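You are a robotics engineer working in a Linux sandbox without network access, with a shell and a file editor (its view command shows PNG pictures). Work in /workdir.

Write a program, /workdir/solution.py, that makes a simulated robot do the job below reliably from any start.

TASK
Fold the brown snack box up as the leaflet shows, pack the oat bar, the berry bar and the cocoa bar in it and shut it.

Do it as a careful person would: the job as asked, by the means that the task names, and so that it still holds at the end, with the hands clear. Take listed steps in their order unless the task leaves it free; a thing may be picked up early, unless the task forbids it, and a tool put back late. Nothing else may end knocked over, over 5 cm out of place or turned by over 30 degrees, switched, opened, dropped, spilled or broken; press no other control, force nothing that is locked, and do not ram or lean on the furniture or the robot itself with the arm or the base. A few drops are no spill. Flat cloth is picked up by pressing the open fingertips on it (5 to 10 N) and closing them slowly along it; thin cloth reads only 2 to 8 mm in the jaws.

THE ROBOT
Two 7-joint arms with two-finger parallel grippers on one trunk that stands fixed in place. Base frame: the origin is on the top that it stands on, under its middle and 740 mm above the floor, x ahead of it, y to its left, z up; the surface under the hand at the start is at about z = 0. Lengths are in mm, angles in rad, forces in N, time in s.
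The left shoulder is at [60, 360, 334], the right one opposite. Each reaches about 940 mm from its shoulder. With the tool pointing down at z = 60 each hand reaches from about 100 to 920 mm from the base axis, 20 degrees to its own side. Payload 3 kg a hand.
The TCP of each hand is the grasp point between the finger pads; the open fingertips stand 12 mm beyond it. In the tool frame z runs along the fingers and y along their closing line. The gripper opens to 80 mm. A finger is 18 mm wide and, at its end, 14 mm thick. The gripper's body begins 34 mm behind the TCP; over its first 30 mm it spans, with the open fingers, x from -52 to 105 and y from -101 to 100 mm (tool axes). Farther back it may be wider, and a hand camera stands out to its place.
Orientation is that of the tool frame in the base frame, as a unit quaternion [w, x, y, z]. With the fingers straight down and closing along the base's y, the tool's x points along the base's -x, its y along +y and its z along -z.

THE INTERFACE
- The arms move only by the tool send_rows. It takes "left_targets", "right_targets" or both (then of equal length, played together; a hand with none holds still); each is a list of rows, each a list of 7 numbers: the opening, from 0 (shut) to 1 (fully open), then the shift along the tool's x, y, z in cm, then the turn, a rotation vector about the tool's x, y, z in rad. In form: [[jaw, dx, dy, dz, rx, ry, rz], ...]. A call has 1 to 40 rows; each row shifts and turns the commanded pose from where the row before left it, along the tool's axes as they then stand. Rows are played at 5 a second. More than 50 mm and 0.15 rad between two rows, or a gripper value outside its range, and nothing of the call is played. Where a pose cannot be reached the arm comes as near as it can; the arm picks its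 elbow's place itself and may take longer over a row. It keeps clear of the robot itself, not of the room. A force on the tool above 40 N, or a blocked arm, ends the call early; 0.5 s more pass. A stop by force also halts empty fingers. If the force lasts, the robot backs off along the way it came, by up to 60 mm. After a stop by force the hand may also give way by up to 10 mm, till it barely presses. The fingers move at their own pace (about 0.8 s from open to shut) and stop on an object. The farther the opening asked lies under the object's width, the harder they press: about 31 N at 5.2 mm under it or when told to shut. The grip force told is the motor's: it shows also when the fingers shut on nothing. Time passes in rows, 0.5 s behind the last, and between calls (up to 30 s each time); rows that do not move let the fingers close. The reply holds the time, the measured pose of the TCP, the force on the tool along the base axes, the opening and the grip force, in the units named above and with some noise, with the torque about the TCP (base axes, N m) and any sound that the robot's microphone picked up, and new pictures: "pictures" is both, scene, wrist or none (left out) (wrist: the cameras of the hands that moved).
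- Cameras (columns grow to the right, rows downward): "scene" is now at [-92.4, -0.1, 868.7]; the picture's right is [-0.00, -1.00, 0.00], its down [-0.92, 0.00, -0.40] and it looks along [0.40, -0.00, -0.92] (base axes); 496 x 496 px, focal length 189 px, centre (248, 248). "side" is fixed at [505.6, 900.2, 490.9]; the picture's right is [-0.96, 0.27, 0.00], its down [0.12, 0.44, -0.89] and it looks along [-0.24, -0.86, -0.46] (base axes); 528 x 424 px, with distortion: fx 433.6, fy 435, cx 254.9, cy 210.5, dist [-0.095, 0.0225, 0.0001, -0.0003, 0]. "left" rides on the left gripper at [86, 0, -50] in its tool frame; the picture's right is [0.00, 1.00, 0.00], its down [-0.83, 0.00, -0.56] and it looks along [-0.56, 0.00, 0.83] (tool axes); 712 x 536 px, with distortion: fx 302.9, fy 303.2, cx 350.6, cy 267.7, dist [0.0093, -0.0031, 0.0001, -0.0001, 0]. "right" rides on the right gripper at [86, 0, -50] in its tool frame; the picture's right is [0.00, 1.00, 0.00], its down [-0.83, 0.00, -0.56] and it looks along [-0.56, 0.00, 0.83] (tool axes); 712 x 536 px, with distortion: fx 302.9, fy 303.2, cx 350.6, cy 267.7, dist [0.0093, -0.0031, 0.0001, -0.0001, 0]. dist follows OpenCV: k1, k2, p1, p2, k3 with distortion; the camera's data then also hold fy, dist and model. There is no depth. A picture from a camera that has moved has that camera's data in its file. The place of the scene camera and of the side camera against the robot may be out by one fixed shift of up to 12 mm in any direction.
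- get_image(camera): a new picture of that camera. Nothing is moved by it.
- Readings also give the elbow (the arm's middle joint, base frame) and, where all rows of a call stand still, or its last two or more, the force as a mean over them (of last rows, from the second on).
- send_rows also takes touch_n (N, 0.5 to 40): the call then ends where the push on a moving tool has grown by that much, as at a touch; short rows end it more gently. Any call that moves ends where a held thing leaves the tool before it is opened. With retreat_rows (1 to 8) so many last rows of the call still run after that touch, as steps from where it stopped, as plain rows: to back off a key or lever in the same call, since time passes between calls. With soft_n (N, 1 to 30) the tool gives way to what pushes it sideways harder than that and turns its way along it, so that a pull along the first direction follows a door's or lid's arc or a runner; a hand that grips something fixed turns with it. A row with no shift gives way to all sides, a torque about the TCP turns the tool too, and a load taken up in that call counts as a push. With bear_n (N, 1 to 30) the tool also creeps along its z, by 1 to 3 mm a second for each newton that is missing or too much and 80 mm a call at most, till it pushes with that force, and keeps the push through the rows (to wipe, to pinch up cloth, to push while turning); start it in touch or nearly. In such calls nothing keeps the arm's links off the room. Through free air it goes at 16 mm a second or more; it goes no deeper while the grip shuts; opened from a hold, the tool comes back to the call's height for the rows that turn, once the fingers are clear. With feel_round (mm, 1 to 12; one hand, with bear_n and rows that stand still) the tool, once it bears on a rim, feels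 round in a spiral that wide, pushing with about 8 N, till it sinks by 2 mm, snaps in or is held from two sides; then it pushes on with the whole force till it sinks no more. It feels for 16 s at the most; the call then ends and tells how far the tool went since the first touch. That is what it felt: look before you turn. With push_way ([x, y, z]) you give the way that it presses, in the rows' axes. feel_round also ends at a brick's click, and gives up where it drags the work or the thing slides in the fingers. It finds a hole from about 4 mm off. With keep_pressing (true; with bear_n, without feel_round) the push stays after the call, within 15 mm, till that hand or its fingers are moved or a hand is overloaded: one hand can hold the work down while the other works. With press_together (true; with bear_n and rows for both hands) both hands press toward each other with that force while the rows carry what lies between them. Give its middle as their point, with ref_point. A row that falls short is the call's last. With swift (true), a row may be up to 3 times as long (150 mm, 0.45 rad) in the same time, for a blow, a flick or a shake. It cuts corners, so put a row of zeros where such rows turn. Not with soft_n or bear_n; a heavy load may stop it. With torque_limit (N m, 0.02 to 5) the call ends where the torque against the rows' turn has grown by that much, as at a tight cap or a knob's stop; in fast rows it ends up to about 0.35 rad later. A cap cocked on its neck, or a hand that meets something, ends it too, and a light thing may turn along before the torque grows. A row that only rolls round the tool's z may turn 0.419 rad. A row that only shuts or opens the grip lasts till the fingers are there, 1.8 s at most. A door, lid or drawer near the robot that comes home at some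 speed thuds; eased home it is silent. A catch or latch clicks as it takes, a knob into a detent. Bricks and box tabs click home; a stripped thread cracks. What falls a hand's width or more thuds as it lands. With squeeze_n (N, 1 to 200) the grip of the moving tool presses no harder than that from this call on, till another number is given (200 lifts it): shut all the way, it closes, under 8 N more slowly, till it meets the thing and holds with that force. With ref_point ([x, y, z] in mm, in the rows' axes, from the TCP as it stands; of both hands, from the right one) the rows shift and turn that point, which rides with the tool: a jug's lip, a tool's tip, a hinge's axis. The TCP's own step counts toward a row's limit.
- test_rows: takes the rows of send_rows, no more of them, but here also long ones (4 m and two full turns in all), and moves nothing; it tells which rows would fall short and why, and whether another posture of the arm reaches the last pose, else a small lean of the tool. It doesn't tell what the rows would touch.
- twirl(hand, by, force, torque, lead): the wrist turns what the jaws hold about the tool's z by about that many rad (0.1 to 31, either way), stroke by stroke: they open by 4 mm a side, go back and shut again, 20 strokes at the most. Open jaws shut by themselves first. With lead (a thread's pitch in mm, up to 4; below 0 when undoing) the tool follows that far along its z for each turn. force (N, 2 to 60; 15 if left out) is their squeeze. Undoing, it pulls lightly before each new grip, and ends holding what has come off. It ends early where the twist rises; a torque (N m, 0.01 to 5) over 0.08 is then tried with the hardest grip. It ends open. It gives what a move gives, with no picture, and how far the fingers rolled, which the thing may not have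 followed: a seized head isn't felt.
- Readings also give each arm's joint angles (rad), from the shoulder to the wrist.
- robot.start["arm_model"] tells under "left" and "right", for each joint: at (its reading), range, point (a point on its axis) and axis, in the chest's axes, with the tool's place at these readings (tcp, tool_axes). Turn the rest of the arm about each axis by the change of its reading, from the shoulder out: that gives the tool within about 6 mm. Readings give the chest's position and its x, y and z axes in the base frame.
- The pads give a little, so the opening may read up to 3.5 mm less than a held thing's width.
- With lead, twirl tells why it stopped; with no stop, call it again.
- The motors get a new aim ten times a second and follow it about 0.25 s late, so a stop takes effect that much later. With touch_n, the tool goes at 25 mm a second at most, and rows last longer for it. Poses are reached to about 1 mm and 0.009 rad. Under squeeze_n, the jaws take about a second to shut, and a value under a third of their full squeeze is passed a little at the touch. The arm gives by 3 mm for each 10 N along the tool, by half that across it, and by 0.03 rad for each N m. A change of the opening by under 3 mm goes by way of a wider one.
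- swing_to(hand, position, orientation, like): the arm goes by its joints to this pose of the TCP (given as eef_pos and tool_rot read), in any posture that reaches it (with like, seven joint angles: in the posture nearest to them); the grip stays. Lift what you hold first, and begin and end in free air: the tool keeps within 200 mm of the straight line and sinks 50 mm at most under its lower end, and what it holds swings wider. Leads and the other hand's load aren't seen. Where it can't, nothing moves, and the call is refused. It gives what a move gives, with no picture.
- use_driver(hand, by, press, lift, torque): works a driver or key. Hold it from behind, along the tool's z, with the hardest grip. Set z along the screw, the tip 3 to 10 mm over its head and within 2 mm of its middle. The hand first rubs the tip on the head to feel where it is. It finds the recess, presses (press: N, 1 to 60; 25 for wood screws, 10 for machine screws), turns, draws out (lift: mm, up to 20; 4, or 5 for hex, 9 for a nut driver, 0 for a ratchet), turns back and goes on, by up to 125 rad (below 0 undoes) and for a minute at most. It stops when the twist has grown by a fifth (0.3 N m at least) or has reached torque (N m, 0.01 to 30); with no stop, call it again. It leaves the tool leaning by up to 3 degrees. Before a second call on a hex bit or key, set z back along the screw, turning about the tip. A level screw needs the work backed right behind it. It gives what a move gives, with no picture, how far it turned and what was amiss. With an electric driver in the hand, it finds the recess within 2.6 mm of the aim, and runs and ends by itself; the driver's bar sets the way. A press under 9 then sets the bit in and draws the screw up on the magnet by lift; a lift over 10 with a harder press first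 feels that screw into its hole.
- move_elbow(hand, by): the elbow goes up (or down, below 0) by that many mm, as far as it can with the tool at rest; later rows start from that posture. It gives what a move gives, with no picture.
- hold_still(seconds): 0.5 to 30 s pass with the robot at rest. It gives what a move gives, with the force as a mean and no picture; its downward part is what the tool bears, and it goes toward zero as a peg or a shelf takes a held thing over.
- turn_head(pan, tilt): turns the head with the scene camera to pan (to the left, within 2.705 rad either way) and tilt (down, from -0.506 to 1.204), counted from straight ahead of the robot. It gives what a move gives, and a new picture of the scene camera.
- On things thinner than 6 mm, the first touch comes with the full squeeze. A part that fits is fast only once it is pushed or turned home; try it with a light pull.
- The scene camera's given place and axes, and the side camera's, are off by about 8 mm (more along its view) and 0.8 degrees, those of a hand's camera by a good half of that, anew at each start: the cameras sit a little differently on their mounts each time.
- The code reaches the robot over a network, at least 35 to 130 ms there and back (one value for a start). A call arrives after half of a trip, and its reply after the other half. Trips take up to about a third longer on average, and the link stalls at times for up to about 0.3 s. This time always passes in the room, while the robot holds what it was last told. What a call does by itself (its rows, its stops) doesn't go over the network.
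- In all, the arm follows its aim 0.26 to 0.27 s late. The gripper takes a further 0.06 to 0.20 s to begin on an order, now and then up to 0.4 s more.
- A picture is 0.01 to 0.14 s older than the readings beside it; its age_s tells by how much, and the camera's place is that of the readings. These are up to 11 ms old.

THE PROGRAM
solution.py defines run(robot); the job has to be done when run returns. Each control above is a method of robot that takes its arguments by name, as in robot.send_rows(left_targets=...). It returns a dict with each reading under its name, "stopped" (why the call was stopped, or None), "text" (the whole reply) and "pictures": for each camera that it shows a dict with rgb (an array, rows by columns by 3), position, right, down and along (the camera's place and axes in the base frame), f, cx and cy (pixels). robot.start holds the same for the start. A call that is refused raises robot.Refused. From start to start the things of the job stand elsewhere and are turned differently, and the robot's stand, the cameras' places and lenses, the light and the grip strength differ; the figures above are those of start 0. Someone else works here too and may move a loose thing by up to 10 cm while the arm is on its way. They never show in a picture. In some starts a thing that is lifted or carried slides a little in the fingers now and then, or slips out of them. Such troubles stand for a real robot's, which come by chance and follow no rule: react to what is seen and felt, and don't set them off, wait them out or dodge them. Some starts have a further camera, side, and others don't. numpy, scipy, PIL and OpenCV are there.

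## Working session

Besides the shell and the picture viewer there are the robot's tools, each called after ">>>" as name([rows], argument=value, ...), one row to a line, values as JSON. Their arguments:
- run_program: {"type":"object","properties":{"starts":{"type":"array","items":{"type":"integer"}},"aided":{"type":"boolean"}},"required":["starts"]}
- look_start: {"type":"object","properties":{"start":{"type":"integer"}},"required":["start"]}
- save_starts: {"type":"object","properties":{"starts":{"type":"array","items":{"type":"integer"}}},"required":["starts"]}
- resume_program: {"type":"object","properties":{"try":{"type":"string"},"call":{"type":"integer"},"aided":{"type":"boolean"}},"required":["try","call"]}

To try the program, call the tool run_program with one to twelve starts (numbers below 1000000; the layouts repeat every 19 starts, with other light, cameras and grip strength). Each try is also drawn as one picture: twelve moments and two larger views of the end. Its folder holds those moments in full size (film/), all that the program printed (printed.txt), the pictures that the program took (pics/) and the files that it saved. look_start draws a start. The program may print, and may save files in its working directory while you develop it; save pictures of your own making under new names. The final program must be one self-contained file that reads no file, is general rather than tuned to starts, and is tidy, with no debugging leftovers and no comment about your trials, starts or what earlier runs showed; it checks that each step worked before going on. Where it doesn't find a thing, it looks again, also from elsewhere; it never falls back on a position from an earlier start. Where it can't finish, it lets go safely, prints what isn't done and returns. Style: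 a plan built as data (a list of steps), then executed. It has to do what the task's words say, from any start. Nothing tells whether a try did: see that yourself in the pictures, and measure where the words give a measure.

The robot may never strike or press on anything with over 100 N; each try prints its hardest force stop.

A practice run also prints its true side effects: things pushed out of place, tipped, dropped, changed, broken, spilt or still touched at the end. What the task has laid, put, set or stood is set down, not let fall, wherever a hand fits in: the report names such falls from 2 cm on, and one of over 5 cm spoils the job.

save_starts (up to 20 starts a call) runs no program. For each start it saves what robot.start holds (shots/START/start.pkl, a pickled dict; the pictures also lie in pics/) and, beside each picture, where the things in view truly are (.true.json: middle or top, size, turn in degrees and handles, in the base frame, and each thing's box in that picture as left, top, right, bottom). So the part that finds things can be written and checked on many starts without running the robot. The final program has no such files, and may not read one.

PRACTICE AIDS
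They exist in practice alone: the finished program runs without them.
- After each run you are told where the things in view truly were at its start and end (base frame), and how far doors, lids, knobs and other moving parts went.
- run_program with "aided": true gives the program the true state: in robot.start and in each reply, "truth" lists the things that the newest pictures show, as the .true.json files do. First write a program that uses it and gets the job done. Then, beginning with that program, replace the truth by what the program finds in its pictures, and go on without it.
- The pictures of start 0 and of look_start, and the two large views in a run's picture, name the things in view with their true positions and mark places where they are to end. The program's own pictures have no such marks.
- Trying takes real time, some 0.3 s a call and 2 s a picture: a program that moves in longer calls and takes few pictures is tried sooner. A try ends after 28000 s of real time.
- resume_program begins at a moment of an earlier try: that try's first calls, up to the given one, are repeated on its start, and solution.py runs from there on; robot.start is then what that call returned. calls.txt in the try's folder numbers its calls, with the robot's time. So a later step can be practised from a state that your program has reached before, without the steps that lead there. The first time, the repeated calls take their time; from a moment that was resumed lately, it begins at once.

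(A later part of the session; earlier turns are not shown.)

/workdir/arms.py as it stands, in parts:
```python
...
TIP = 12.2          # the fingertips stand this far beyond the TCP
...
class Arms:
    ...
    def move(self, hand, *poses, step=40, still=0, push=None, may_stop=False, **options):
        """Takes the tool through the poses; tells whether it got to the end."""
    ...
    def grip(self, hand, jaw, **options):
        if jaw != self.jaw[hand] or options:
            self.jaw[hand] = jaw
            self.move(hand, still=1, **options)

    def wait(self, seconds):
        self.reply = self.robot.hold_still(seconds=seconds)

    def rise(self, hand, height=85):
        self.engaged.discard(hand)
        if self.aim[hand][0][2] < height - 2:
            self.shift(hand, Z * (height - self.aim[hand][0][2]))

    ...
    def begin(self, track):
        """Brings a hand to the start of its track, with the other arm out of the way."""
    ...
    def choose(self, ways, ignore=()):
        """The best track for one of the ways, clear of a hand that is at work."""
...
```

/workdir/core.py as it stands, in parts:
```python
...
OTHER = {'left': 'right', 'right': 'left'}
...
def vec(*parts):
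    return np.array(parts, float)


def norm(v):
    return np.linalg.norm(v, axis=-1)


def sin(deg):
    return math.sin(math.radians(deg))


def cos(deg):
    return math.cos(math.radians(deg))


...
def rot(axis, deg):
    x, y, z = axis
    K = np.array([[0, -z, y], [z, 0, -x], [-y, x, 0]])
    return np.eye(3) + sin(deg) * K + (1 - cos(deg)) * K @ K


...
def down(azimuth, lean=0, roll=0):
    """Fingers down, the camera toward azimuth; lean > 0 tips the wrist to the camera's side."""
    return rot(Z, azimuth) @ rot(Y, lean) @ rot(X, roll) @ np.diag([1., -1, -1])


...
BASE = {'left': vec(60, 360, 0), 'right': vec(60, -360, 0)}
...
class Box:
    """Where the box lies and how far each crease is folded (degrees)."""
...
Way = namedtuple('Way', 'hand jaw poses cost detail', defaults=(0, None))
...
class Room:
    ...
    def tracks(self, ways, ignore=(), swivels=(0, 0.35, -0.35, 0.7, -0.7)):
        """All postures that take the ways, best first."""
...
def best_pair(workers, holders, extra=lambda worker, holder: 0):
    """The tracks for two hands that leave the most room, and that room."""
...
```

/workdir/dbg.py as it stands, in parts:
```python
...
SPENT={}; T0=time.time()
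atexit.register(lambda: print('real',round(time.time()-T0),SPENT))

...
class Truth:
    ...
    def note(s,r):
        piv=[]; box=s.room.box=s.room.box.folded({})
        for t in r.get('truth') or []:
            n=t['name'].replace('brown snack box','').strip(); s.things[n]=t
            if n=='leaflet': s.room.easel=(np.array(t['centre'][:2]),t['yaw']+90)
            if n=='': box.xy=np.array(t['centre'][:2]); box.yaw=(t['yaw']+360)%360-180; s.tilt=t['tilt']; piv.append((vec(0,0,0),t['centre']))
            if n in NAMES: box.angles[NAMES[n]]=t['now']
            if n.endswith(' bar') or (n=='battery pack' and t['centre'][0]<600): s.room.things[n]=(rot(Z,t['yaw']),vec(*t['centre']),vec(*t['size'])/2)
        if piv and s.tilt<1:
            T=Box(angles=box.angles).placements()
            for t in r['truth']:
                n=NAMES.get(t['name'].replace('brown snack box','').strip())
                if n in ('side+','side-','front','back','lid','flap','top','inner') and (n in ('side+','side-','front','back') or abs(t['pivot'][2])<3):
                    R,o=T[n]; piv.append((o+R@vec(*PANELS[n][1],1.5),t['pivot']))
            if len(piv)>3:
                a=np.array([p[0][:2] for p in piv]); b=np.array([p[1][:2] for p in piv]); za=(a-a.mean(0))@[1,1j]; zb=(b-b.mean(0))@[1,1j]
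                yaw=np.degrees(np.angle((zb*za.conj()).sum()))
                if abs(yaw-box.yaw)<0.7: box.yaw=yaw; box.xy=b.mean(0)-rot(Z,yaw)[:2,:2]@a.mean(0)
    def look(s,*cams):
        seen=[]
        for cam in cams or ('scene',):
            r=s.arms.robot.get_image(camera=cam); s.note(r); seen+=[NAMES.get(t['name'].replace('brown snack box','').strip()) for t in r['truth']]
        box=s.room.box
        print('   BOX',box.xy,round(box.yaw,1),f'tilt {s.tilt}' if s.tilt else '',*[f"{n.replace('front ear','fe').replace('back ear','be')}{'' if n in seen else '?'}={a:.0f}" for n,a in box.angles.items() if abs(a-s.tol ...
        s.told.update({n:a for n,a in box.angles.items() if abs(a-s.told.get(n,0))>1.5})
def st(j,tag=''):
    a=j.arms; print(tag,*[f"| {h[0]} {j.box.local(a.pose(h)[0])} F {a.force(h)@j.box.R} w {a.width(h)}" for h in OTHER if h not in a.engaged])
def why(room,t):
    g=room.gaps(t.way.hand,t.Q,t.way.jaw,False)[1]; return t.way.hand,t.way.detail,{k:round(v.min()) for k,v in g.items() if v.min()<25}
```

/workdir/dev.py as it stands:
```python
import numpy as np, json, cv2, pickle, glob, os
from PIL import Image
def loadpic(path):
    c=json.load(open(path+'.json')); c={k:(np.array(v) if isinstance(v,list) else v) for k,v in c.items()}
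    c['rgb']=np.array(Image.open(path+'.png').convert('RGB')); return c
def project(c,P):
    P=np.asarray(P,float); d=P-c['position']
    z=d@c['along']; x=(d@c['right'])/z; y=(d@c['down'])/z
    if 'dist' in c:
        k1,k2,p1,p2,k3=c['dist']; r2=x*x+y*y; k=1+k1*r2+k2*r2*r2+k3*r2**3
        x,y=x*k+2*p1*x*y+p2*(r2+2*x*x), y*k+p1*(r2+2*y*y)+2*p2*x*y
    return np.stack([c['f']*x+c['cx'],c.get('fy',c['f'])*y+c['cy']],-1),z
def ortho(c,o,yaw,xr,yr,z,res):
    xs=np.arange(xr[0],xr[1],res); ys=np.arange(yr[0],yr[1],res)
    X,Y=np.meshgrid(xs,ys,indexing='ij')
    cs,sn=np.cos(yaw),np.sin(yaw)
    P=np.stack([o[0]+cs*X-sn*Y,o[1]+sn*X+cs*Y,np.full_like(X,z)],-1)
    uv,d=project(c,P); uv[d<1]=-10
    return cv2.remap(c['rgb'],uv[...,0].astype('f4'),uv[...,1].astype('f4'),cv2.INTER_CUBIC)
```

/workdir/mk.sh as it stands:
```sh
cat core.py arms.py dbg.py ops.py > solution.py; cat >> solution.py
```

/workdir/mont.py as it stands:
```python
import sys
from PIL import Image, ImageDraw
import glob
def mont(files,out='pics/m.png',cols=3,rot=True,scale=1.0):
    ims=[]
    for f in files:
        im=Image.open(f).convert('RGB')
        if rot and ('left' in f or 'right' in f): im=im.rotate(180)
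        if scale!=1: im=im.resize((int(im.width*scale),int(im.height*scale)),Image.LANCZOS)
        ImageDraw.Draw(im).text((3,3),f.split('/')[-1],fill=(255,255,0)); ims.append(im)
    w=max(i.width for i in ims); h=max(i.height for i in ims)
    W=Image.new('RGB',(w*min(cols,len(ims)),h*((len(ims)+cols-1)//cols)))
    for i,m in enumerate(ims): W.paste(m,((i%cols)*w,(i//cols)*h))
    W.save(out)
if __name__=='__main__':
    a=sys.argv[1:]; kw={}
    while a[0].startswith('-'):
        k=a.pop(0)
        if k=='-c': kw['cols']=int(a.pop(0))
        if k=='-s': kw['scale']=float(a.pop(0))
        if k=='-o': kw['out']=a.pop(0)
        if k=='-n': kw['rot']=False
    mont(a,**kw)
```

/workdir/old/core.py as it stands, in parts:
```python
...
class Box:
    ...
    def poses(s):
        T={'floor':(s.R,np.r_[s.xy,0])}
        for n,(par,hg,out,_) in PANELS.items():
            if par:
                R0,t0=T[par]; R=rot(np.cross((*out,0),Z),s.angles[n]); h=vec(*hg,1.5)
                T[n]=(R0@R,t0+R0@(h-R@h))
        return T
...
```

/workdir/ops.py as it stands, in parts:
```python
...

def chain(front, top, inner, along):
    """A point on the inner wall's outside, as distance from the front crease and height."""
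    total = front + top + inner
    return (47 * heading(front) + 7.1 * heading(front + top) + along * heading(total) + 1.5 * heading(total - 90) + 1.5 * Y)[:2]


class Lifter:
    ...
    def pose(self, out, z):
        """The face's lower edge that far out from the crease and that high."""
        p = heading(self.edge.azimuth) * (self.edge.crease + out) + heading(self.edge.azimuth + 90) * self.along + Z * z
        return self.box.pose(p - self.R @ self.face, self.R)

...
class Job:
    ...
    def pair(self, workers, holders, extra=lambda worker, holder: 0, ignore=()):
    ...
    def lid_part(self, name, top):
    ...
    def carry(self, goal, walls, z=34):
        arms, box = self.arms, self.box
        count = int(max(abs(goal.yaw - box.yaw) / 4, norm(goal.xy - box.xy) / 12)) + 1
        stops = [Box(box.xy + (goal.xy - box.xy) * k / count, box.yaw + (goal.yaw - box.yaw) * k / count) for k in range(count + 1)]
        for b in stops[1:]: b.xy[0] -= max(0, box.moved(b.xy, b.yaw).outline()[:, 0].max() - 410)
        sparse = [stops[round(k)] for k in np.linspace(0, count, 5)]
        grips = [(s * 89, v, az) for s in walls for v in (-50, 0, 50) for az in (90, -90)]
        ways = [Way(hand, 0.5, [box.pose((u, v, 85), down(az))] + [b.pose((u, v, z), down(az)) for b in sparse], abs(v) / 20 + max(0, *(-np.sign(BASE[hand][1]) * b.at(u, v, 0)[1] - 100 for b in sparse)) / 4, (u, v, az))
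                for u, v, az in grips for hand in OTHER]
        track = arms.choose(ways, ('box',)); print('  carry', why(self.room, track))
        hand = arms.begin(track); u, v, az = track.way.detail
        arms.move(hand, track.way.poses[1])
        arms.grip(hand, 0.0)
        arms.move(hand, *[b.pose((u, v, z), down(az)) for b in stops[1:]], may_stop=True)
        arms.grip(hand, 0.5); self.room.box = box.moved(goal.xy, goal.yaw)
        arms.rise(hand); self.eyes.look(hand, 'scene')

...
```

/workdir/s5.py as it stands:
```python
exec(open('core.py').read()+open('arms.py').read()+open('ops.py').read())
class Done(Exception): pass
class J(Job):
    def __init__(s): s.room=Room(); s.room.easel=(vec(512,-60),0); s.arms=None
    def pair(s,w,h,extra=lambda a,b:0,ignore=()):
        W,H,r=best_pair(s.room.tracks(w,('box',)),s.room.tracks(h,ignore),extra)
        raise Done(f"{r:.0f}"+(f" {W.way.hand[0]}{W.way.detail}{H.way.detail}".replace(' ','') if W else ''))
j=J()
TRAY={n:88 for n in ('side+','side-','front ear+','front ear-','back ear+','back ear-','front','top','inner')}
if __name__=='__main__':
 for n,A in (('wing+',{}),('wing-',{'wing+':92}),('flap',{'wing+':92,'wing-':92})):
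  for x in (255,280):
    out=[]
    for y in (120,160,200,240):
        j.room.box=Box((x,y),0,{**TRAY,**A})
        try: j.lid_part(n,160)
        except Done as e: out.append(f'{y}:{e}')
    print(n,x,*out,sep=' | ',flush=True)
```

>>> resume_program(try="runs/066_start8", call=328, aided=true)

```text
start 8: the program crashed; ended at 531 s after 12 calls; force stops 0; side effects: none; picture: runs/069_start8/film.png
truly, at the start (base frame, mm): brown snack box middle [180.0, -29.0, 2.0], turned -177.0 degrees; oat bar middle [523.0, 417.0, 10.0], turned -24.0 degrees; brown snack box inside top [180.0, -30.0, 3.0], turned -177.0 degrees; berry bar middle [302.0, 453.0, 10.0], turned 119.0 degrees; cocoa bar middle [376.0, -563.0, 10.0], turned -75.0 degrees; battery pack middle [500.0, 270.0, 13.0], turned -168.0 degrees; leaflet middle [415.0, -79.0, 133.0], turned -89.0 degrees; charging chart middle [761.0, -50.0, 133.0], turned 90.0 degrees; brown snack box left back ear middle [297.0, -137.0, 2.0], turned to 0.0 degrees (shut 90.0, open 0.0); brown snack box left lid wing middle [294.0, -251.0, 2.0], turned to 0.0 degrees (shut 90.0, open 0.0); brown snack box left side middle [290.0, -22.0, 2.0], turned to 0.0 degrees (shut 90.0, open 0.0); brown snack box left front ear middle [283.0, 95.0, 2.0], turned to -0.0 degrees (shut 90.0, open 0.0)
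truly, at the end (base frame, mm): brown snack box middle [230.0, 170.0, 2.0], turned -180.0 degrees; oat bar middle [523.0, 417.0, 10.0], turned -24.0 degrees; brown snack box inside top [230.0, 168.0, 3.0], turned -180.0 degrees; berry bar middle [302.0, 453.0, 10.0], turned 119.0 degrees; cocoa bar middle [376.0, -563.0, 10.0], turned -75.0 degrees; brown snack box right side middle [144.0, 170.0, 25.0], turned to 89.9 degrees (shut 90.0, open 0.0); brown snack box wall top middle [230.0, 259.0, 49.0], turned to 86.1 degrees (shut 90.0, open 0.0); brown snack box inner wall middle [230.0, 255.0, 26.0], turned to 93.1 degrees (shut 90.0, open 0.0); brown snack box front wall middle [230.0, 262.0, 25.0], turned to 89.4 degrees (shut 90.0, open 0.0); brown snack box lid flap middle [231.0, -161.0, 2.0], turned to 0.1 degrees (shut 90.0, open 0.0); brown snack box left lid wing middle [331.0, -58.0, 2.0], turned to 0.1 degrees (shut 90.0, open 0.0); brown snack box right back ear middle [170.0, 80.0, 25.0], turned to 84.9 degrees (shut 90.0, open 0.0); brown snack box lid middle [231.0, -55.0, 2.0], turned to 0.1 degrees (shut 90.0, open 0.0); brown snack box left side middle [317.0, 170.0, 25.0], turned to 89.0 degrees (shut 90.0, open 0.0); brown snack box back wall middle [230.0, 55.0, 2.0], turned to -0.1 degrees (shut 90.0, open 0.0); brown snack box left back ear middle [291.0, 80.0, 25.0], turned to 86.2 degrees (shut 90.0, open 0.0)
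truly, parts that move: brown snack box left back ear turns from 90 (shut) to 0 (open) degrees: 0 at the start, 0 to 86.3 on the way, 86.2 at the end; brown snack box left lid wing turns from 90 (shut) to 0 (open) degrees: 0 at the start, 0 to 0.1 on the way, 0.1 at the end; brown snack box left side turns from 90 (shut) to 0 (open) degrees: 0 at the start, 0 to 89.1 on the way, 89 at the end; brown snack box left front ear turns from 90 (shut) to 0 (open) degrees: -0 at the start, -0 to -0 on the way, -0 at the end; brown snack box back wall turns from 90 (shut) to 0 (open) degrees: -0.1 at the start, -0.1 to -0 on the way, -0.1 at the end; brown snack box wall top turns from 90 (shut) to 0 (open) degrees: 86.1 at the start, 86.1 to 86.1 on the way, 86.1 at the end; brown snack box right back ear turns from 90 (shut) to 0 (open) degrees: 85 at the start, 84.9 to 85 on the way, 84.9 at the end; brown snack box inner wall turns from 90 (shut) to 0 (open) degrees: 93 at the start, 93 to 93.1 on the way, 93.1 at the end
   BOX [289.8 -58. ] 0.0  side+=89 side-=89 fe-?=90 be+=86 be-=85 front=89 top=86 inner=93
  carry ('left', (-89, 50, -90), {'joints': 14})
   swing off [-0.08, 0.01, 0.07, -0.0, -0.04, 0.0, 0.03]
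   > left hand out of reach, approached as far as the arm can: row 2 (row 2: the arm would meet the robot's body; short by 9.
Traceback (most recent call last):
  File "solution.py", line 858, in run
    j.carry(Box((232,170),0),(1,-1)); j.lid_part('wing+',160)
    ~~~~~~~^^^^^^^^^^^^^^^^^^^^^^^^^
  File "solution.py", line 783, in carry
    arms.rise(hand); self.eyes.look(hand, 'scene')
    ~~~~~~~~~^^^^^^
  File "solution.py", line 450, in rise
    self.shift(hand, Z * (height - self.aim[hand][0][2]))
    ~~~~~~~~~~^^^^^^^^^^^^^^^^^^^^^^^^^^^^^^^^^^^^^^^^^^^
  File "solution.py", line 437, in shift
    return self.move(hand, (p + by, R), **options)
           ~~~~~~~~~^^^^^^^^^^^^^^^^^^^^^^^^^^^^^^
  File "solution.py", line 432, in move
    raise Trouble(f'the {hand} hand was stopped: {stopped}')
<run_path>.Trouble: the left hand was stopped: out of reach
real 27 {'get_image': [3, 3.3], 'send_rows': [7, 16.8], 'swing_to': [2, 6.4]}
```

```bash
cd /workdir; python3 - <<'E'
s=open('ops.py').read()
s=s.replace("        track = arms.choose(ways, ('box',)); print('  carry'","        ways = [w for w in ways if min(norm((p - BASE[w.hand])[:2]) for p, _ in w.poses) > 260]\n        track = arms.choose(ways, ('box',)); print('  carry'")
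open('ops.py','w').write(s)
E
sh mk.sh <<'E'
def run(robot):
    j=Job(robot); j.room.box=Box(angles={'side-':88,'front ear-':90,'back ear-':85}); j.eyes.look('scene','left','right')
    j.arms.rise('right')
    j.carry(Box((232,50),0),(1,-1)); j.carry(Box((232,170),0),(1,-1)); j.lid_part('wing+',160)
    j.carry(Box((282,225),0),(1,-1)); j.lid_part('wing-',165); j.lid_part('flap',168)
    j.eyes.look('scene','left','right')
E
```

```text
(no output)
```

>>> resume_program(try="runs/066_start8", call=328, aided=true)

```text
start 8: the program ran to its end; ended at 720 s after 130 calls; force stops 0; side effects: none; picture: runs/070_start8/film.png
truly, at the start (base frame, mm): brown snack box middle [180.0, -29.0, 2.0], turned -177.0 degrees; oat bar middle [523.0, 417.0, 10.0], turned -24.0 degrees; brown snack box inside top [180.0, -30.0, 3.0], turned -177.0 degrees; berry bar middle [302.0, 453.0, 10.0], turned 119.0 degrees; cocoa bar middle [376.0, -563.0, 10.0], turned -75.0 degrees; battery pack middle [500.0, 270.0, 13.0], turned -168.0 degrees; leaflet middle [415.0, -79.0, 133.0], turned -89.0 degrees; charging chart middle [761.0, -50.0, 133.0], turned 90.0 degrees; brown snack box left back ear middle [297.0, -137.0, 2.0], turned to 0.0 degrees (shut 90.0, open 0.0); brown snack box left lid wing middle [294.0, -251.0, 2.0], turned to 0.0 degrees (shut 90.0, open 0.0); brown snack box left side middle [290.0, -22.0, 2.0], turned to 0.0 degrees (shut 90.0, open 0.0); brown snack box left front ear middle [283.0, 95.0, 2.0], turned to -0.0 degrees (shut 90.0, open 0.0)
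truly, at the end (base frame, mm): brown snack box middle [283.0, 221.0, 2.0], turned -177.0 degrees; oat bar middle [523.0, 417.0, 10.0], turned -24.0 degrees; brown snack box inside top [284.0, 220.0, 3.0], turned -177.0 degrees; berry bar middle [302.0, 453.0, 10.0], turned 119.0 degrees; cocoa bar middle [376.0, -563.0, 10.0], turned -75.0 degrees; brown snack box lid flap middle [301.0, -87.0, 20.0], turned to 98.9 degrees (shut 90.0, open 0.0); brown snack box back wall middle [290.0, 106.0, 2.0], turned to -0.1 degrees (shut 90.0, open 0.0); brown snack box lid middle [296.0, -4.0, 2.0], turned to 0.1 degrees (shut 90.0, open 0.0); brown snack box right back ear middle [228.0, 128.0, 25.0], turned to 84.8 degrees (shut 90.0, open 0.0); brown snack box right lid wing middle [214.0, -11.0, 20.0], turned to 88.2 degrees (shut 90.0, open 0.0); brown snack box left back ear middle [349.0, 135.0, 25.0], turned to 86.2 degrees (shut 90.0, open 0.0); brown snack box left lid wing middle [377.0, -2.0, 20.0], turned to 94.5 degrees (shut 90.0, open 0.0); brown snack box right side middle [197.0, 217.0, 25.0], turned to 89.3 degrees (shut 90.0, open 0.0); brown snack box left side middle [370.0, 226.0, 25.0], turned to 89.5 degrees (shut 90.0, open 0.0); brown snack box wall top middle [278.0, 310.0, 49.0], turned to 86.0 degrees (shut 90.0, open 0.0); brown snack box inner wall middle [279.0, 306.0, 26.0], turned to 93.1 degrees (shut 90.0, open 0.0)
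truly, parts that move: brown snack box left back ear turns from 90 (shut) to 0 (open) degrees: 0 at the start, 0 to 86.3 on the way, 86.2 at the end; brown snack box left lid wing turns from 90 (shut) to 0 (open) degrees: 0 at the start, 0 to 159.4 on the way, 94.5 at the end; brown snack box left side turns from 90 (shut) to 0 (open) degrees: 0 at the start, 0 to 89.6 on the way, 89.5 at the end; brown snack box left front ear turns from 90 (shut) to 0 (open) degrees: -0 at the start, -0 to 89.6 on the way, 89.6 at the end; brown snack box back wall turns from 90 (shut) to 0 (open) degrees: -0.1 at the start, -0.1 to -0 on the way, -0.1 at the end; brown snack box wall top turns from 90 (shut) to 0 (open) degrees: 86.1 at the start, 86 to 86.1 on the way, 86 at the end; brown snack box right back ear turns from 90 (shut) to 0 (open) degrees: 85 at the start, 84.8 to 85 on the way, 84.8 at the end; brown snack box inner wall turns from 90 (shut) to 0 (open) degrees: 93 at the start, 93 to 93.1 on the way, 93.1 at the end
   BOX [289.8 -58. ] 0.0  side+=89 side-=89 fe-?=90 be+=86 be-=85 front=89 top=86 inner=93
  carry ('right', (-89, 50, 90), {'mast': 15})
   swing off [-0.13, 0.01, 0.12, -0.0, -0.05, 0.01, 0.03]
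   BOX [230.2  48.5] -0.1 
  carry ('left', (89, 0, 90), {})
   BOX [235.2 168.8] 0.0  fe+=90
  pair 20 ('right', (-270, 1), {'easel': 20}) ('left', (-30, -160, 155, 0), {'box': 22})
   BOX [235.8 167.9] -0.1 
 edge 36.6 1.4 [16.1 -6.1  0. ] up [24.5 21.2] [-0.3  0.3  0.4]
   BOX [236.2 166.9] -0.8  wing+=8
 edge 35.3 1.8 [15.9 -4.2  1.4] up [25.1 22.9] [10.1 -4.4  1.2]
   BOX [236.4 166.7] -1.0  wing+=18
 edge 33.0 3.7 [17.2 -2.2  4.3] up [17.7 23.1] [ 5.5  1.2 -0.4]
over | r [  66.7 -268.7   25.8] F [-1.6  1.2  6.5] w 0.0
   BOX [236.6 166.6] -1.0  wing+=157
   BOX [236.6 166.6] -1.0  wing+=95
  carry ('left', (89, -50, 90), {})
   BOX [285.4 223.8] 0.2 
  pair 16 ('right', (270, 1), {}) ('left', (30, -160, 25, 0), {'box': 18})
   swing off [-0.45, -0.0, 0.45, 0.0, -0.0, -0.0, 0.0]
   BOX [285.7 223.7] 0.1 
 edge 36.3 1.0 [-13.   -3.8   6.7] up [22.9 22.5] [-0.8 -0.8  0.8]
   BOX [286.2 222.6] 1.5  wing-=2
 edge 32.0 1.0 [-14.8   0.6   5.9] up [23.3 20.7] [-10.1  -3.2  -0.3]
   BOX [284.7 221.3] 2.5  wing-=10
 edge 28.8 0.9 [-10.9  -0.    5.2] up [16.2 21.8] [-10.3   0.6   0.8]
over | r [ -72.  -262.5   26.6] F [ 1.6 -0.5  8.5] w 0.0
   BOX [284.  221.1] 3.2  wing-=147
   BOX [283.6 221.1] 3.2  wing-=88
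  pair 15 ('right', (0, 0), {'joints': 16, 'box': 18}) ('left', (-15, -170, 90, 0), {'box': 15})
   swing off [-0.34, 0.0, 0.34, -0.0, 0.0, -0.0, -0.0]
   BOX [283.3 221.3] 3.1 
 edge 38.7 1.1 [ -0.4 -18.3  11. ] up [32.2 22. ] [ -1.1 -11.6   3.3]
   BOX [283.2 221.9] 3.3  flap=10
 edge 38.0 0.9 [ -0.4 -16.9  10.4] up [27.3 22.2] [-0.4 -7.8  3.2]
over | r [  -0.9 -295.6   22.6] F [1.  1.1 3.2] w 0.0
   BOX [283.3 221.6] 3.2  flap=164
   BOX [283.4 221.3] 3.3  flap=99
   BOX [283.5 221.4] 3.2 
real 297 {'get_image': [26, 31.4], 'send_rows': [89, 191.2], 'swing_to': [12, 30.7], 'hold_still': [3, 37.6]}
```

```bash
cd /workdir; ls -t pics | head -40; grep -n "def " dev.py
```

```text
tables.png
m.png
lay.png
m2.png
o9.png
o8.png
o7.png
3:def loadpic(path):
6:def project(c,P):
13:def ortho(c,o,yaw,xr,yr,z,res):
```

```bash
cd /workdir; ls runs/069_start8/pics | head -20; python3 - <<'E'
import glob,cv2,numpy as np,json
from dev import *
# find the wrist picture that sees the leaflet largest
best=[]
pts=lambda c,y:[(c[0]-96.5+145.5*t,c[1]+s*210,265*t) for s,t in ((1,1),(-1,1),(-1,0),(1,0))]
for f in glob.glob('runs/0[4-7]*_start8/pics/*_[lr]*.png'):
    c=json.load(open(f[:-4]+'.json'))
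    try: c=loadpic(f)
    except Exception as e: continue
    P=np.array(pts((512,-201),0)); 
    d=(P-c['position'])@np.array(c['along'])
    if d.min()<50: continue
    q=project(c,P)
    if q.min()>0 and q[:,0].max()<712 and q[:,1].max()<536: best.append((cv2.contourArea(np.float32(q)),f,q))
best.sort(key=lambda t:-t[0]); print([(round(b[0]),b[1]) for b in best[:3]])
if best:
    _,f,q=best[0]; M=cv2.getPerspectiveTransform(np.float32(q),np.float32([[0,0],[1000,0],[1000,720],[0,720]]))
    cv2.imwrite('pics/leaf.png',cv2.warpPerspective(cv2.imread(f),M,(1000,720),flags=cv2.INTER_CUBIC))
E
```

```text
380_scene.json
380_scene.png
381_scene.json
381_scene.png
382_left.json
382_left.png
383_right.json
383_right.png
[]
```

```bash
cd /workdir; python3 - <<'E'
import glob,cv2,numpy as np,json
from dev import *
best=[]
for f in glob.glob('shots/*/pics/*_[lr]*.png')+glob.glob('runs/00[0-9]*/pics/*_[lr]*.png')+glob.glob('runs/01[0-9]*/pics/*_[lr]*.png'):
    try: c=loadpic(f)
    except Exception as e: continue
    im=cv2.imread(f); hsv=cv2.cvtColor(im,cv2.COLOR_BGR2HSV)
    w=((hsv[...,1]<40)&(hsv[...,2]>140)).mean(); e=(cv2.Canny(im,80,160)>0).mean()
    best.append((w*e,f))
best.sort(reverse=True); print(best[:8])
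E
ls start0 start0/pics; ls runs | head -20
```

```text
[]
start0:
pics

start0/pics:
000_left.json
000_left.png
000_right.json
000_right.png
000_scene.json
000_scene.png
000_side.json
000_side.png
002_start10
003_start18
004_start4
005_start4
006_start4
007_start4
008_start4
009_start4
010_start4
011_start4
012_start4
013_start4
014_start4
015_start4
016_start4
017_start4
018_start4
019_start4
020_start4
021_start4
```

```bash
cd /workdir; cat dev.py; ls runs/002_start10/pics runs/003_start18/pics shots/3 shots/3/pics | head -70
```

```text
import numpy as np, json, cv2, pickle, glob, os
from PIL import Image
def loadpic(path):
    c=json.load(open(path+'.json')); c={k:(np.array(v) if isinstance(v,list) else v) for k,v in c.items()}
    c['rgb']=np.array(Image.open(path+'.png').convert('RGB')); return c
def project(c,P):
    P=np.asarray(P,float); d=P-c['position']
    z=d@c['along']; x=(d@c['right'])/z; y=(d@c['down'])/z
    if 'dist' in c:
        k1,k2,p1,p2,k3=c['dist']; r2=x*x+y*y; k=1+k1*r2+k2*r2*r2+k3*r2**3
        x,y=x*k+2*p1*x*y+p2*(r2+2*x*x), y*k+p1*(r2+2*y*y)+2*p2*x*y
    return np.stack([c['f']*x+c['cx'],c.get('fy',c['f'])*y+c['cy']],-1),z
def ortho(c,o,yaw,xr,yr,z,res):
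    xs=np.arange(xr[0],xr[1],res); ys=np.arange(yr[0],yr[1],res)
    X,Y=np.meshgrid(xs,ys,indexing='ij')
    cs,sn=np.cos(yaw),np.sin(yaw)
    P=np.stack([o[0]+cs*X-sn*Y,o[1]+sn*X+cs*Y,np.full_like(X,z)],-1)
    uv,d=project(c,P); uv[d<1]=-10
    return cv2.remap(c['rgb'],uv[...,0].astype('f4'),uv[...,1].astype('f4'),cv2.INTER_CUBIC)
runs/002_start10/pics:
000_left.json
000_left.png
000_right.json
000_right.png
000_scene.json
000_scene.png
000_side.json
000_side.png
003_right.json
003_right.png
003_scene.json
003_scene.png
004_right.json
004_right.png
005_right.json
005_right.png
006_right.json
006_right.png
007_right.json
007_right.png
007_scene.json
007_scene.png
008_right.json
008_right.png
009_right.json
009_right.png

runs/003_start18/pics:
000_left.json
000_left.png
000_right.json
000_right.png
000_scene.json
000_scene.png
000_side.json
000_side.png
011_right.json
011_right.png
012_side.json
012_side.png
016_right.json
016_right.png
017_side.json
017_side.png
020_right.json
020_right.png
021_side.json
021_side.png
025_right.json
025_right.png
026_side.json
026_side.png
031_right.json
031_right.png
032_side.json
032_side.png
036_right.json
036_right.png
037_side.json
037_side.png
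038_left.json
038_left.png

shots/3:
pics
start.pkl

shots/3/pics:
000_left.json
```

```bash
cd /workdir; python3 mont.py -c 2 -s 1.0 runs/002_start10/pics/003_right.png runs/002_start10/pics/004_right.png runs/002_start10/pics/005_right.png runs/002_start10/pics/006_right.png
```

```text
(no output)
```

View /workdir/pics/m.png

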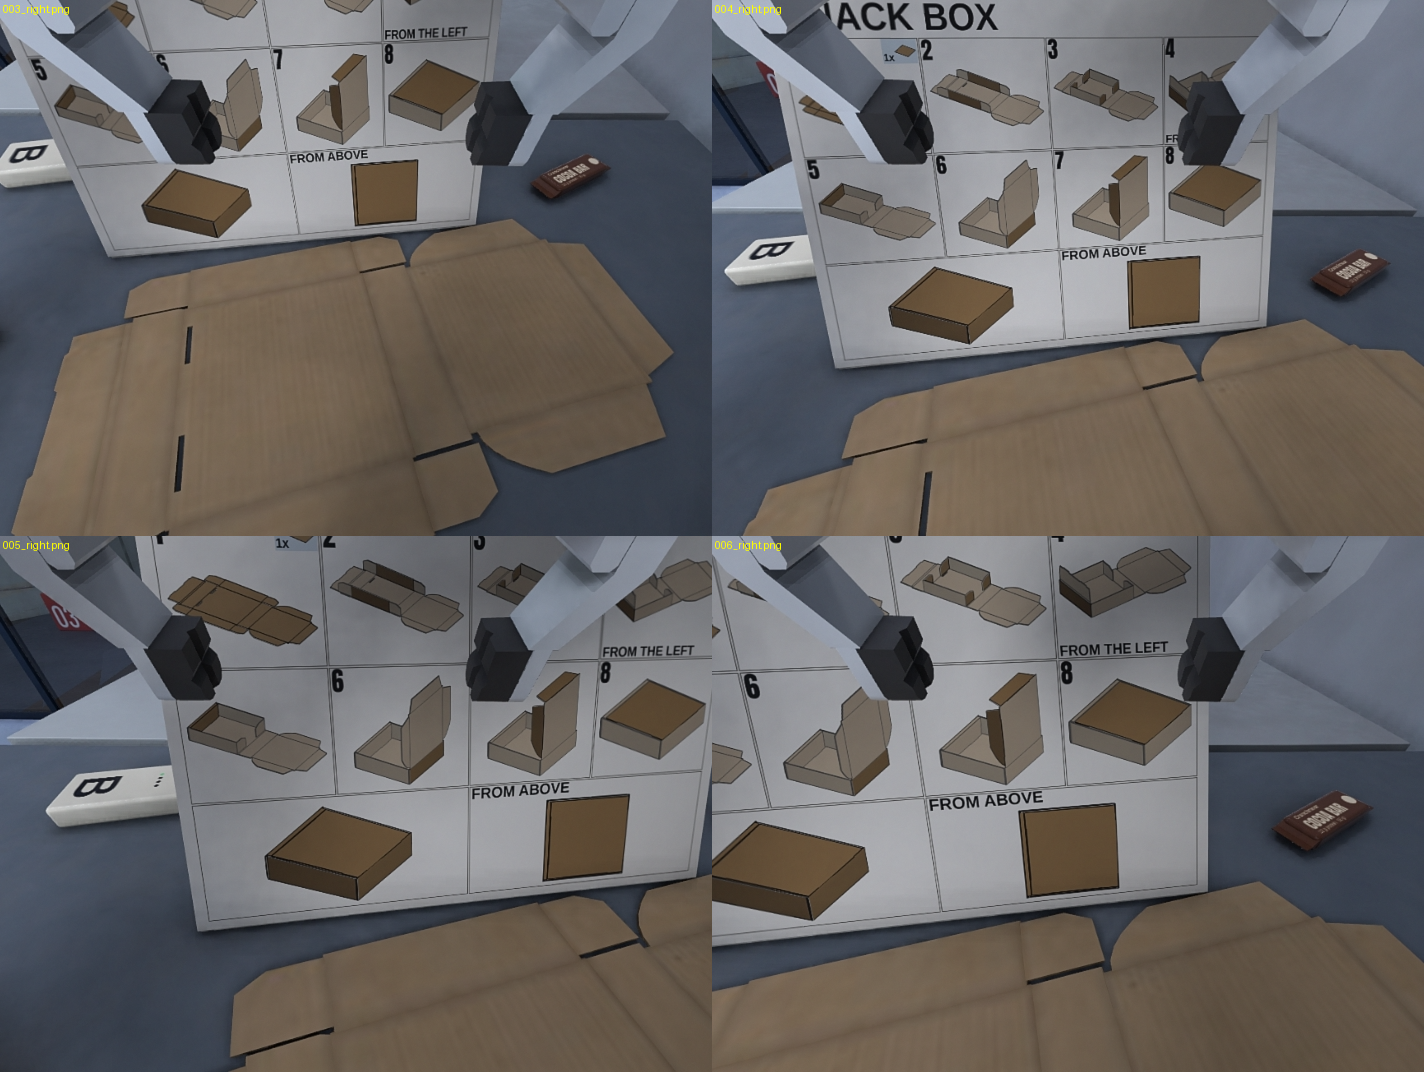

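```bash
cd /workdir; cat >> ops.py <<'E'

    def tipped(self, u, az, angle, z=36):
        """A hand on the front wall, with the tray tipped that far about the back crease."""
        R, pivot = rot(X, angle), vec(0, -91.5, 1.5)
        return self.box.pose(pivot + R @ (vec(u, 88, z) - pivot), R @ down(az))

    def back_wall(self, end=0, top=90):
        arms = self.arms
        ways = [Way(hand, 0.5, [self.tipped(u, az, 0, 85)] + [self.tipped(u, az, a) for a in (0, 30, 60, 90)], abs(u) / 10, (u, az))
                for u in (-30, 0, 30) for az in (0, 180) for hand in OTHER]
        track = arms.choose(ways, ('box',)); print('  tip', why(self.room, track))
        hand = arms.begin(track); u, az = track.way.detail
        arms.move(hand, track.way.poses[1]); arms.grip(hand, 0.0); st(self)
        for part in ((0, 45), (45, top)):
            arms.move(hand, *[self.tipped(u, az, a) for a in np.linspace(*part, 9)[1:]]); st(self); self.eyes.look(hand, 'scene')
        arms.wait(10)
        arms.move(hand, *[self.tipped(u, az, a) for a in np.linspace(top, end, 15)[1:]])
        arms.grip(hand, 0.5); arms.move(hand, self.tipped(u, az, end, 85)); self.eyes.look(hand, 'scene')

    def shut(self):
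        arms, box = self.arms, self.box
        def pusher(back, lid, u, flipped, along=155, off=0):
            R = rot(X, 30) @ down(-90 + 180 * flipped); a = back + lid
            normal = rot(X, -a) @ -Z
            p = vec(u, -91.5, 1.5) + rot(X, -back) @ (-47 * Y) + rot(X, -a) @ (-along * Y) + normal * (1.5 + off)
            edge = 8.7 * np.clip((150 - a) / 20, -1, 1)
            return box.pose(p - rot(X, 30) @ (edge * Y) - R[:, 2] * TIP, R)
        b0 = box.angles['back']
        path = [(b0, 0), (b0 + 12, 8), (77, 20), (84, 35), (88, 50), (91, 62), (92, 72), (92, 80), (92, 88)]
        workers = [Way('right', 0.0, [pusher(b0, 0, u, f, 210, 20), pusher(b0, 0, u, f, off=15)] + [pusher(*p, u, f) for p in path[2::2]], abs(u) / 10, (u, f))
                   for u in (-25, 0, 25) for f in (0, 1)]
        holders = [Way('left', 0.0, [box.pose(vec(u, 93, z) - R[:, 2] * TIP, R) for z in (90, 50.5)], abs(u) / 10, (u, f))
                   for u in (-25, 0, 25) for f in (0, 1) for R in [rot(X, -25) @ down(90 + 180 * f)]]
        hand, (u, f) = self.pair(workers, holders, ignore=('box',))
        arms.move(hand, pusher(b0, 0, u, f, off=15))
        for k in range(0, 9, 2):
            arms.move(hand, *[pusher(*p, u, f) for p in path[k:k + 2]], step=12); st(self); self.eyes.look(hand, 'left')
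        arms.rise('left', 120)
        arms.move(hand, still=10, bear_n=10, push=-Z); st(self); self.eyes.look(hand)
        arms.rise(hand, 150); self.eyes.look(hand); arms.wait(5); self.eyes.look(hand, 'scene')
E
tail -1 runs/070_start8/calls.txt; sh mk.sh <<'E'
def run(robot):
    j=Job(robot); j.room.box=Box(angles={'side-':88,'front ear-':90,'front ear+':90,'back ear-':85}); j.eyes.look('scene','left','right')
    j.carry(Box((280,100),0),(1,-1)); j.back_wall()
    j.eyes.look('scene','left','right','side'); j.shut()
E
```

```text
458 720.4 s get_image
```

>>> resume_program(try="runs/070_start8", call=458, aided=true)

```text
start 8: the program crashed; ended at 764 s after 32 calls; force stops 0; side effects: none; picture: runs/071_start8/film.png
truly, at the start (base frame, mm): brown snack box middle [180.0, -29.0, 2.0], turned -177.0 degrees; oat bar middle [523.0, 417.0, 10.0], turned -24.0 degrees; brown snack box inside top [180.0, -30.0, 3.0], turned -177.0 degrees; berry bar middle [302.0, 453.0, 10.0], turned 119.0 degrees; cocoa bar middle [376.0, -563.0, 10.0], turned -75.0 degrees; battery pack middle [500.0, 270.0, 13.0], turned -168.0 degrees; leaflet middle [415.0, -79.0, 133.0], turned -89.0 degrees; charging chart middle [761.0, -50.0, 133.0], turned 90.0 degrees; brown snack box left back ear middle [297.0, -137.0, 2.0], turned to 0.0 degrees (shut 90.0, open 0.0); brown snack box left lid wing middle [294.0, -251.0, 2.0], turned to 0.0 degrees (shut 90.0, open 0.0); brown snack box left side middle [290.0, -22.0, 2.0], turned to 0.0 degrees (shut 90.0, open 0.0); brown snack box left front ear middle [283.0, 95.0, 2.0], turned to -0.0 degrees (shut 90.0, open 0.0)
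truly, at the end (base frame, mm): brown snack box middle [281.0, -28.0, 2.0], turned -180.0 degrees; oat bar middle [523.0, 417.0, 10.0], turned -24.0 degrees; brown snack box inside top [281.0, -29.0, 3.0], turned -180.0 degrees; berry bar middle [302.0, 453.0, 10.0], turned 119.0 degrees; cocoa bar middle [376.0, -563.0, 10.0], turned -75.0 degrees; brown snack box wall top middle [281.0, 61.0, 49.0], turned to 83.8 degrees (shut 90.0, open 0.0); brown snack box left front ear middle [339.0, 61.0, 25.0], turned to 89.6 degrees (shut 90.0, open 0.0); brown snack box inner wall middle [281.0, 57.0, 26.0], turned to 95.3 degrees (shut 90.0, open 0.0); brown snack box front wall middle [281.0, 64.0, 25.0], turned to 89.4 degrees (shut 90.0, open 0.0); brown snack box left side middle [368.0, -28.0, 25.0], turned to 89.8 degrees (shut 90.0, open 0.0); brown snack box right side middle [195.0, -28.0, 25.0], turned to 89.3 degrees (shut 90.0, open 0.0); brown snack box left back ear middle [342.0, -118.0, 25.0], turned to 85.7 degrees (shut 90.0, open 0.0); brown snack box right back ear middle [221.0, -119.0, 25.0], turned to 84.5 degrees (shut 90.0, open 0.0); brown snack box back wall middle [282.0, -139.0, 15.0], turned to 33.3 degrees (shut 90.0, open 0.0); brown snack box lid flap middle [282.0, -293.0, 133.0], turned to 98.8 degrees (shut 90.0, open 0.0); battery pack middle [500.0, 270.0, 13.0], turned -168.0 degrees
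truly, parts that move: brown snack box left back ear turns from 90 (shut) to 0 (open) degrees: 0 at the start, 0 to 89.4 on the way, 85.7 at the end; brown snack box left lid wing turns from 90 (shut) to 0 (open) degrees: 0 at the start, 0 to 159.5 on the way, 95.2 at the end; brown snack box left side turns from 90 (shut) to 0 (open) degrees: 0 at the start, 0 to 89.8 on the way, 89.8 at the end; brown snack box left front ear turns from 90 (shut) to 0 (open) degrees: -0 at the start, -0 to 90 on the way, 89.6 at the end; brown snack box back wall turns from 90 (shut) to 0 (open) degrees: -0.1 at the start, -0.1 to 88 on the way, 33.3 at the end; brown snack box wall top turns from 90 (shut) to 0 (open) degrees: 86.1 at the start, 83.8 to 86.7 on the way, 83.8 at the end; brown snack box right back ear turns from 90 (shut) to 0 (open) degrees: 85 at the start, 84.5 to 89.4 on the way, 84.5 at the end; brown snack box inner wall turns from 90 (shut) to 0 (open) degrees: 93 at the start, 93 to 96 on the way, 95.3 at the end
   BOX [284.3 222.5] 2.3  side+=90 side-=89 fe+?=90 fe-?=90 be+=86 be-=85 top=86 inner=93 flap=99 wing+=95 wing-=90
  carry ('left', (89, 0, 90), {})
   swing off [0.13, -0.0, -0.13, -0.0, 0.01, 0.0, -0.01]
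   BOX [282.6  99. ] 0.1  front=89
  tip ('left', (30, 0), {'joints': 6})
   swing off [0.08, 0.0, -0.09, 0.0, -0.03, -0.0, 0.02]
 | l [31.4 87.8 36.5] F [0.6 0.3 0.1] w 9.3 | r [  46.7 -476.8  359.6] F [-0.1  0.   0.2] w 0.0
 | l [ 29.9  10.  154. ] F [1.2 0.3 1.7] w 9.3 | r [  46.7 -476.8  359.7] F [0.4 0.4 0. ] w 0.0
   BOX [282.  67.] 0.0 tilt 42 back=35
 | l [  31.4 -124.5  182.2] F [ 0.5 -2.6  6.8] w 9.3 | r [  48.1 -444.7  359.7] F [ 0.4 -0.2 -0.5] w 0.0
   BOX [282. -26.] 0.0 tilt 88 be+=89 be-=89 back=88
   BOX [281.4 -27.8] 0.2  be+=86 be-=84 top=84 inner=95 back=33
   BOX [281.4 -27.8] 0.2 
Traceback (most recent call last):
  File "solution.py", line 899, in run
    j.eyes.look('scene','left','right','side'); j.shut()
                                                ~~~~~~^^
  File "solution.py", line 889, in shut
    hand, (u, f) = self.pair(workers, holders, ignore=('box',))
                   ~~~~~~~~~^^^^^^^^^^^^^^^^^^^^^^^^^^^^^^^^^^^
  File "solution.py", line 673, in pair
    raise Trouble('no room for both hands')
<run_path>.Trouble: no room for both hands
real 324 {'get_image': [15, 16.6], 'send_rows': [13, 29.3], 'swing_to': [3, 4.6], 'hold_still': [1, 12.3]}
```

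```bash
cd /workdir; cat > s6.py <<'E'
from s5 import *
exec(open('dbg.py').read().replace('atexit.register','str'))
def pair(w,h,extra=lambda a,b:0,ignore=()):
    Ws,Hs=j.room.tracks(w,('box',)),j.room.tracks(h,ignore)
    W,H,r=best_pair(Ws,Hs,extra)
    raise Done(f"{len(Ws)} {len(Hs)} {r:.0f}"+(f" {why(j.room,W)}{why(j.room,H)}".replace(' ','') if W else ''))
j.pair=pair
if __name__=='__main__':
  for x in (240,280):
    for y in (-30,30,90,150):
        j.room.box=Box((x,y),0,{**TRAY,'back':33,'wing+':92,'wing-':92,'flap':99})
        try: j.shut()
        except Done as e: print(x,y,e)
E
python3 s6.py
```

```text
240 -30 0 12 -999
240 30 0 16 -999
240 90 0 0 -999
240 150 0 0 -999
280 -30 0 17 -999
280 30 0 18 -999
280 90 0 12 -999
280 150 5 0 -999
```

```bash
cd /workdir; python3 - <<'E'
s=open('ops.py').read()
a=s.index("    def shut(self):")
s=s[:a]+'''    def shut(self):
        arms, box = self.arms, self.box
        def pusher(back, lid, u, roll, flipped, off=0, up=0):
            R = rot(Y, roll) @ rot(X, 15) @ down(-90 + 180 * flipped); a = back + lid
            normal, along = rot(X, -a) @ -Z, rot(X, -a) @ -Y
            hinge = vec(u, -91.5, 1.5) + rot(X, -back) @ (-47 * Y)
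            if a < 75:
                tip = hinge + 174.5 * along + 1.5 * normal + rot(X, 15) @ vec(0, -8.7 - off, up - 20)
            else:
                tip = hinge + 153 * along + normal * (1.5 + np.abs(normal @ R) @ FINGERTIP)
            return box.pose(tip - R[:, 2] * TIP, R)
        b0 = box.angles['back']
        path = [(b0, 0), (b0 + 12, 3), (b0 + 24, 7), (68, 12), (77, 20), (84, 35), (88, 50), (92, 62), (94, 72), (94, 79), (94, 85)]
        workers = [Way('right', 0.0, [pusher(b0, 0, *d, 12, 60), pusher(b0, 0, *d, 12)] + [pusher(*p, *d) for p in path[2::2]], abs(d[0]) / 10 + d[1] / 5, d)
                   for d in [(u, roll, f) for u in (-25, 0, 25) for roll in (0, 10, 20) for f in (0, 1)]]
        holders = [Way('left', 0.0, [box.pose(vec(u, 93, z + 14.3 * sin(roll)) - R[:, 2] * TIP, R) for z in (90, 50.5)], abs(u) / 10 + roll / 5, (u, lean, roll, f))
                   for u in (-25, 0, 25) for f in (0, 1) for lean in (15, 25) for roll in (0, 10, 20) for R in [rot(Y, roll) @ rot(X, -lean) @ down(90 + 180 * f)]]
        hand, d = self.pair(workers, holders, ignore=('box',))
        arms.move(hand, pusher(b0, 0, *d, 12))
        for k in (0, 3, 5, 7, 9):
            arms.move(hand, *[pusher(*p, *d) for p in path[k:k + 2 + (k == 0)]], step=12); st(self); self.eyes.look(hand, 'left')
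        arms.move(hand, still=10, bear_n=10, push=-Z); st(self); self.eyes.look(hand)
        arms.rise('left', 120)
        arms.rise(hand, 150); self.eyes.look(hand); arms.wait(5); self.eyes.look(hand, 'scene')
'''
s=s.replace("def chain(","FINGERTIP = vec(8.7, 14.3, 0)\n\n\ndef chain(")
open('ops.py','w').write(s)
s=open('dbg.py').read()
s=s.replace("if n=='': box.xy=np.array(t['centre'][:2]); box.yaw=(t['yaw']+360)%360-180; s.tilt=t['tilt'];","if n=='': box.yaw=(t['yaw']+360)%360-180; s.tilt=t['tilt']; box.xy=np.array(t['centre'][:2])+91.5*(1-cos(s.tilt))*box.R[:2,1];")
open('dbg.py','w').write(s)
E
sed -i 's/for y in (-30,30,90,150)/for y in (30,70,110,150)/' s6.py; python3 s6.py
```

```text
240 30 1 116 0('right',(25,20,0),{'joints':1,'box':16})('left',(0,25,0,0),{'joints':14})
240 70 2 52 -6('right',(25,20,0),{'joints':1,'box':16})('left',(0,25,20,0),{'joints':2})
240 110 3 16 -19('right',(25,20,0),{'joints':4,'box':16})('left',(25,25,20,0),{'joints':4})
240 150 8 8 -17('right',(0,20,0),{'joints':1,'box':16})('left',(25,25,20,0),{'joints':0})
280 30 13 143 10('right',(25,20,0),{'joints':23,'box':16})('left',(-25,25,0,0),{'joints':13})
280 70 11 124 2('right',(25,20,0),{'box':16})('left',(0,25,0,0),{'joints':9})
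280 110 14 82 7('right',(-25,20,0),{'joints':7,'box':16})('left',(25,25,20,0),{'joints':15})
280 150 19 50 6('right',(0,10,0),{'joints':6,'box':18})('left',(25,25,20,0),{'joints':12})
```

```bash
cd /workdir; tail -1 runs/071_start8/calls.txt; sh mk.sh <<'E'
def run(robot):
    j=Job(robot); j.room.box=Box(angles={'side-':88,'front ear-':90,'front ear+':90,'back ear-':85,'wing+':95,'wing-':90,'flap':99}); j.eyes.look('scene','left','right')
    j.carry(Box((284,30),0),(1,-1)); j.shut()
E
```

```text
490 764.0 s get_image
```

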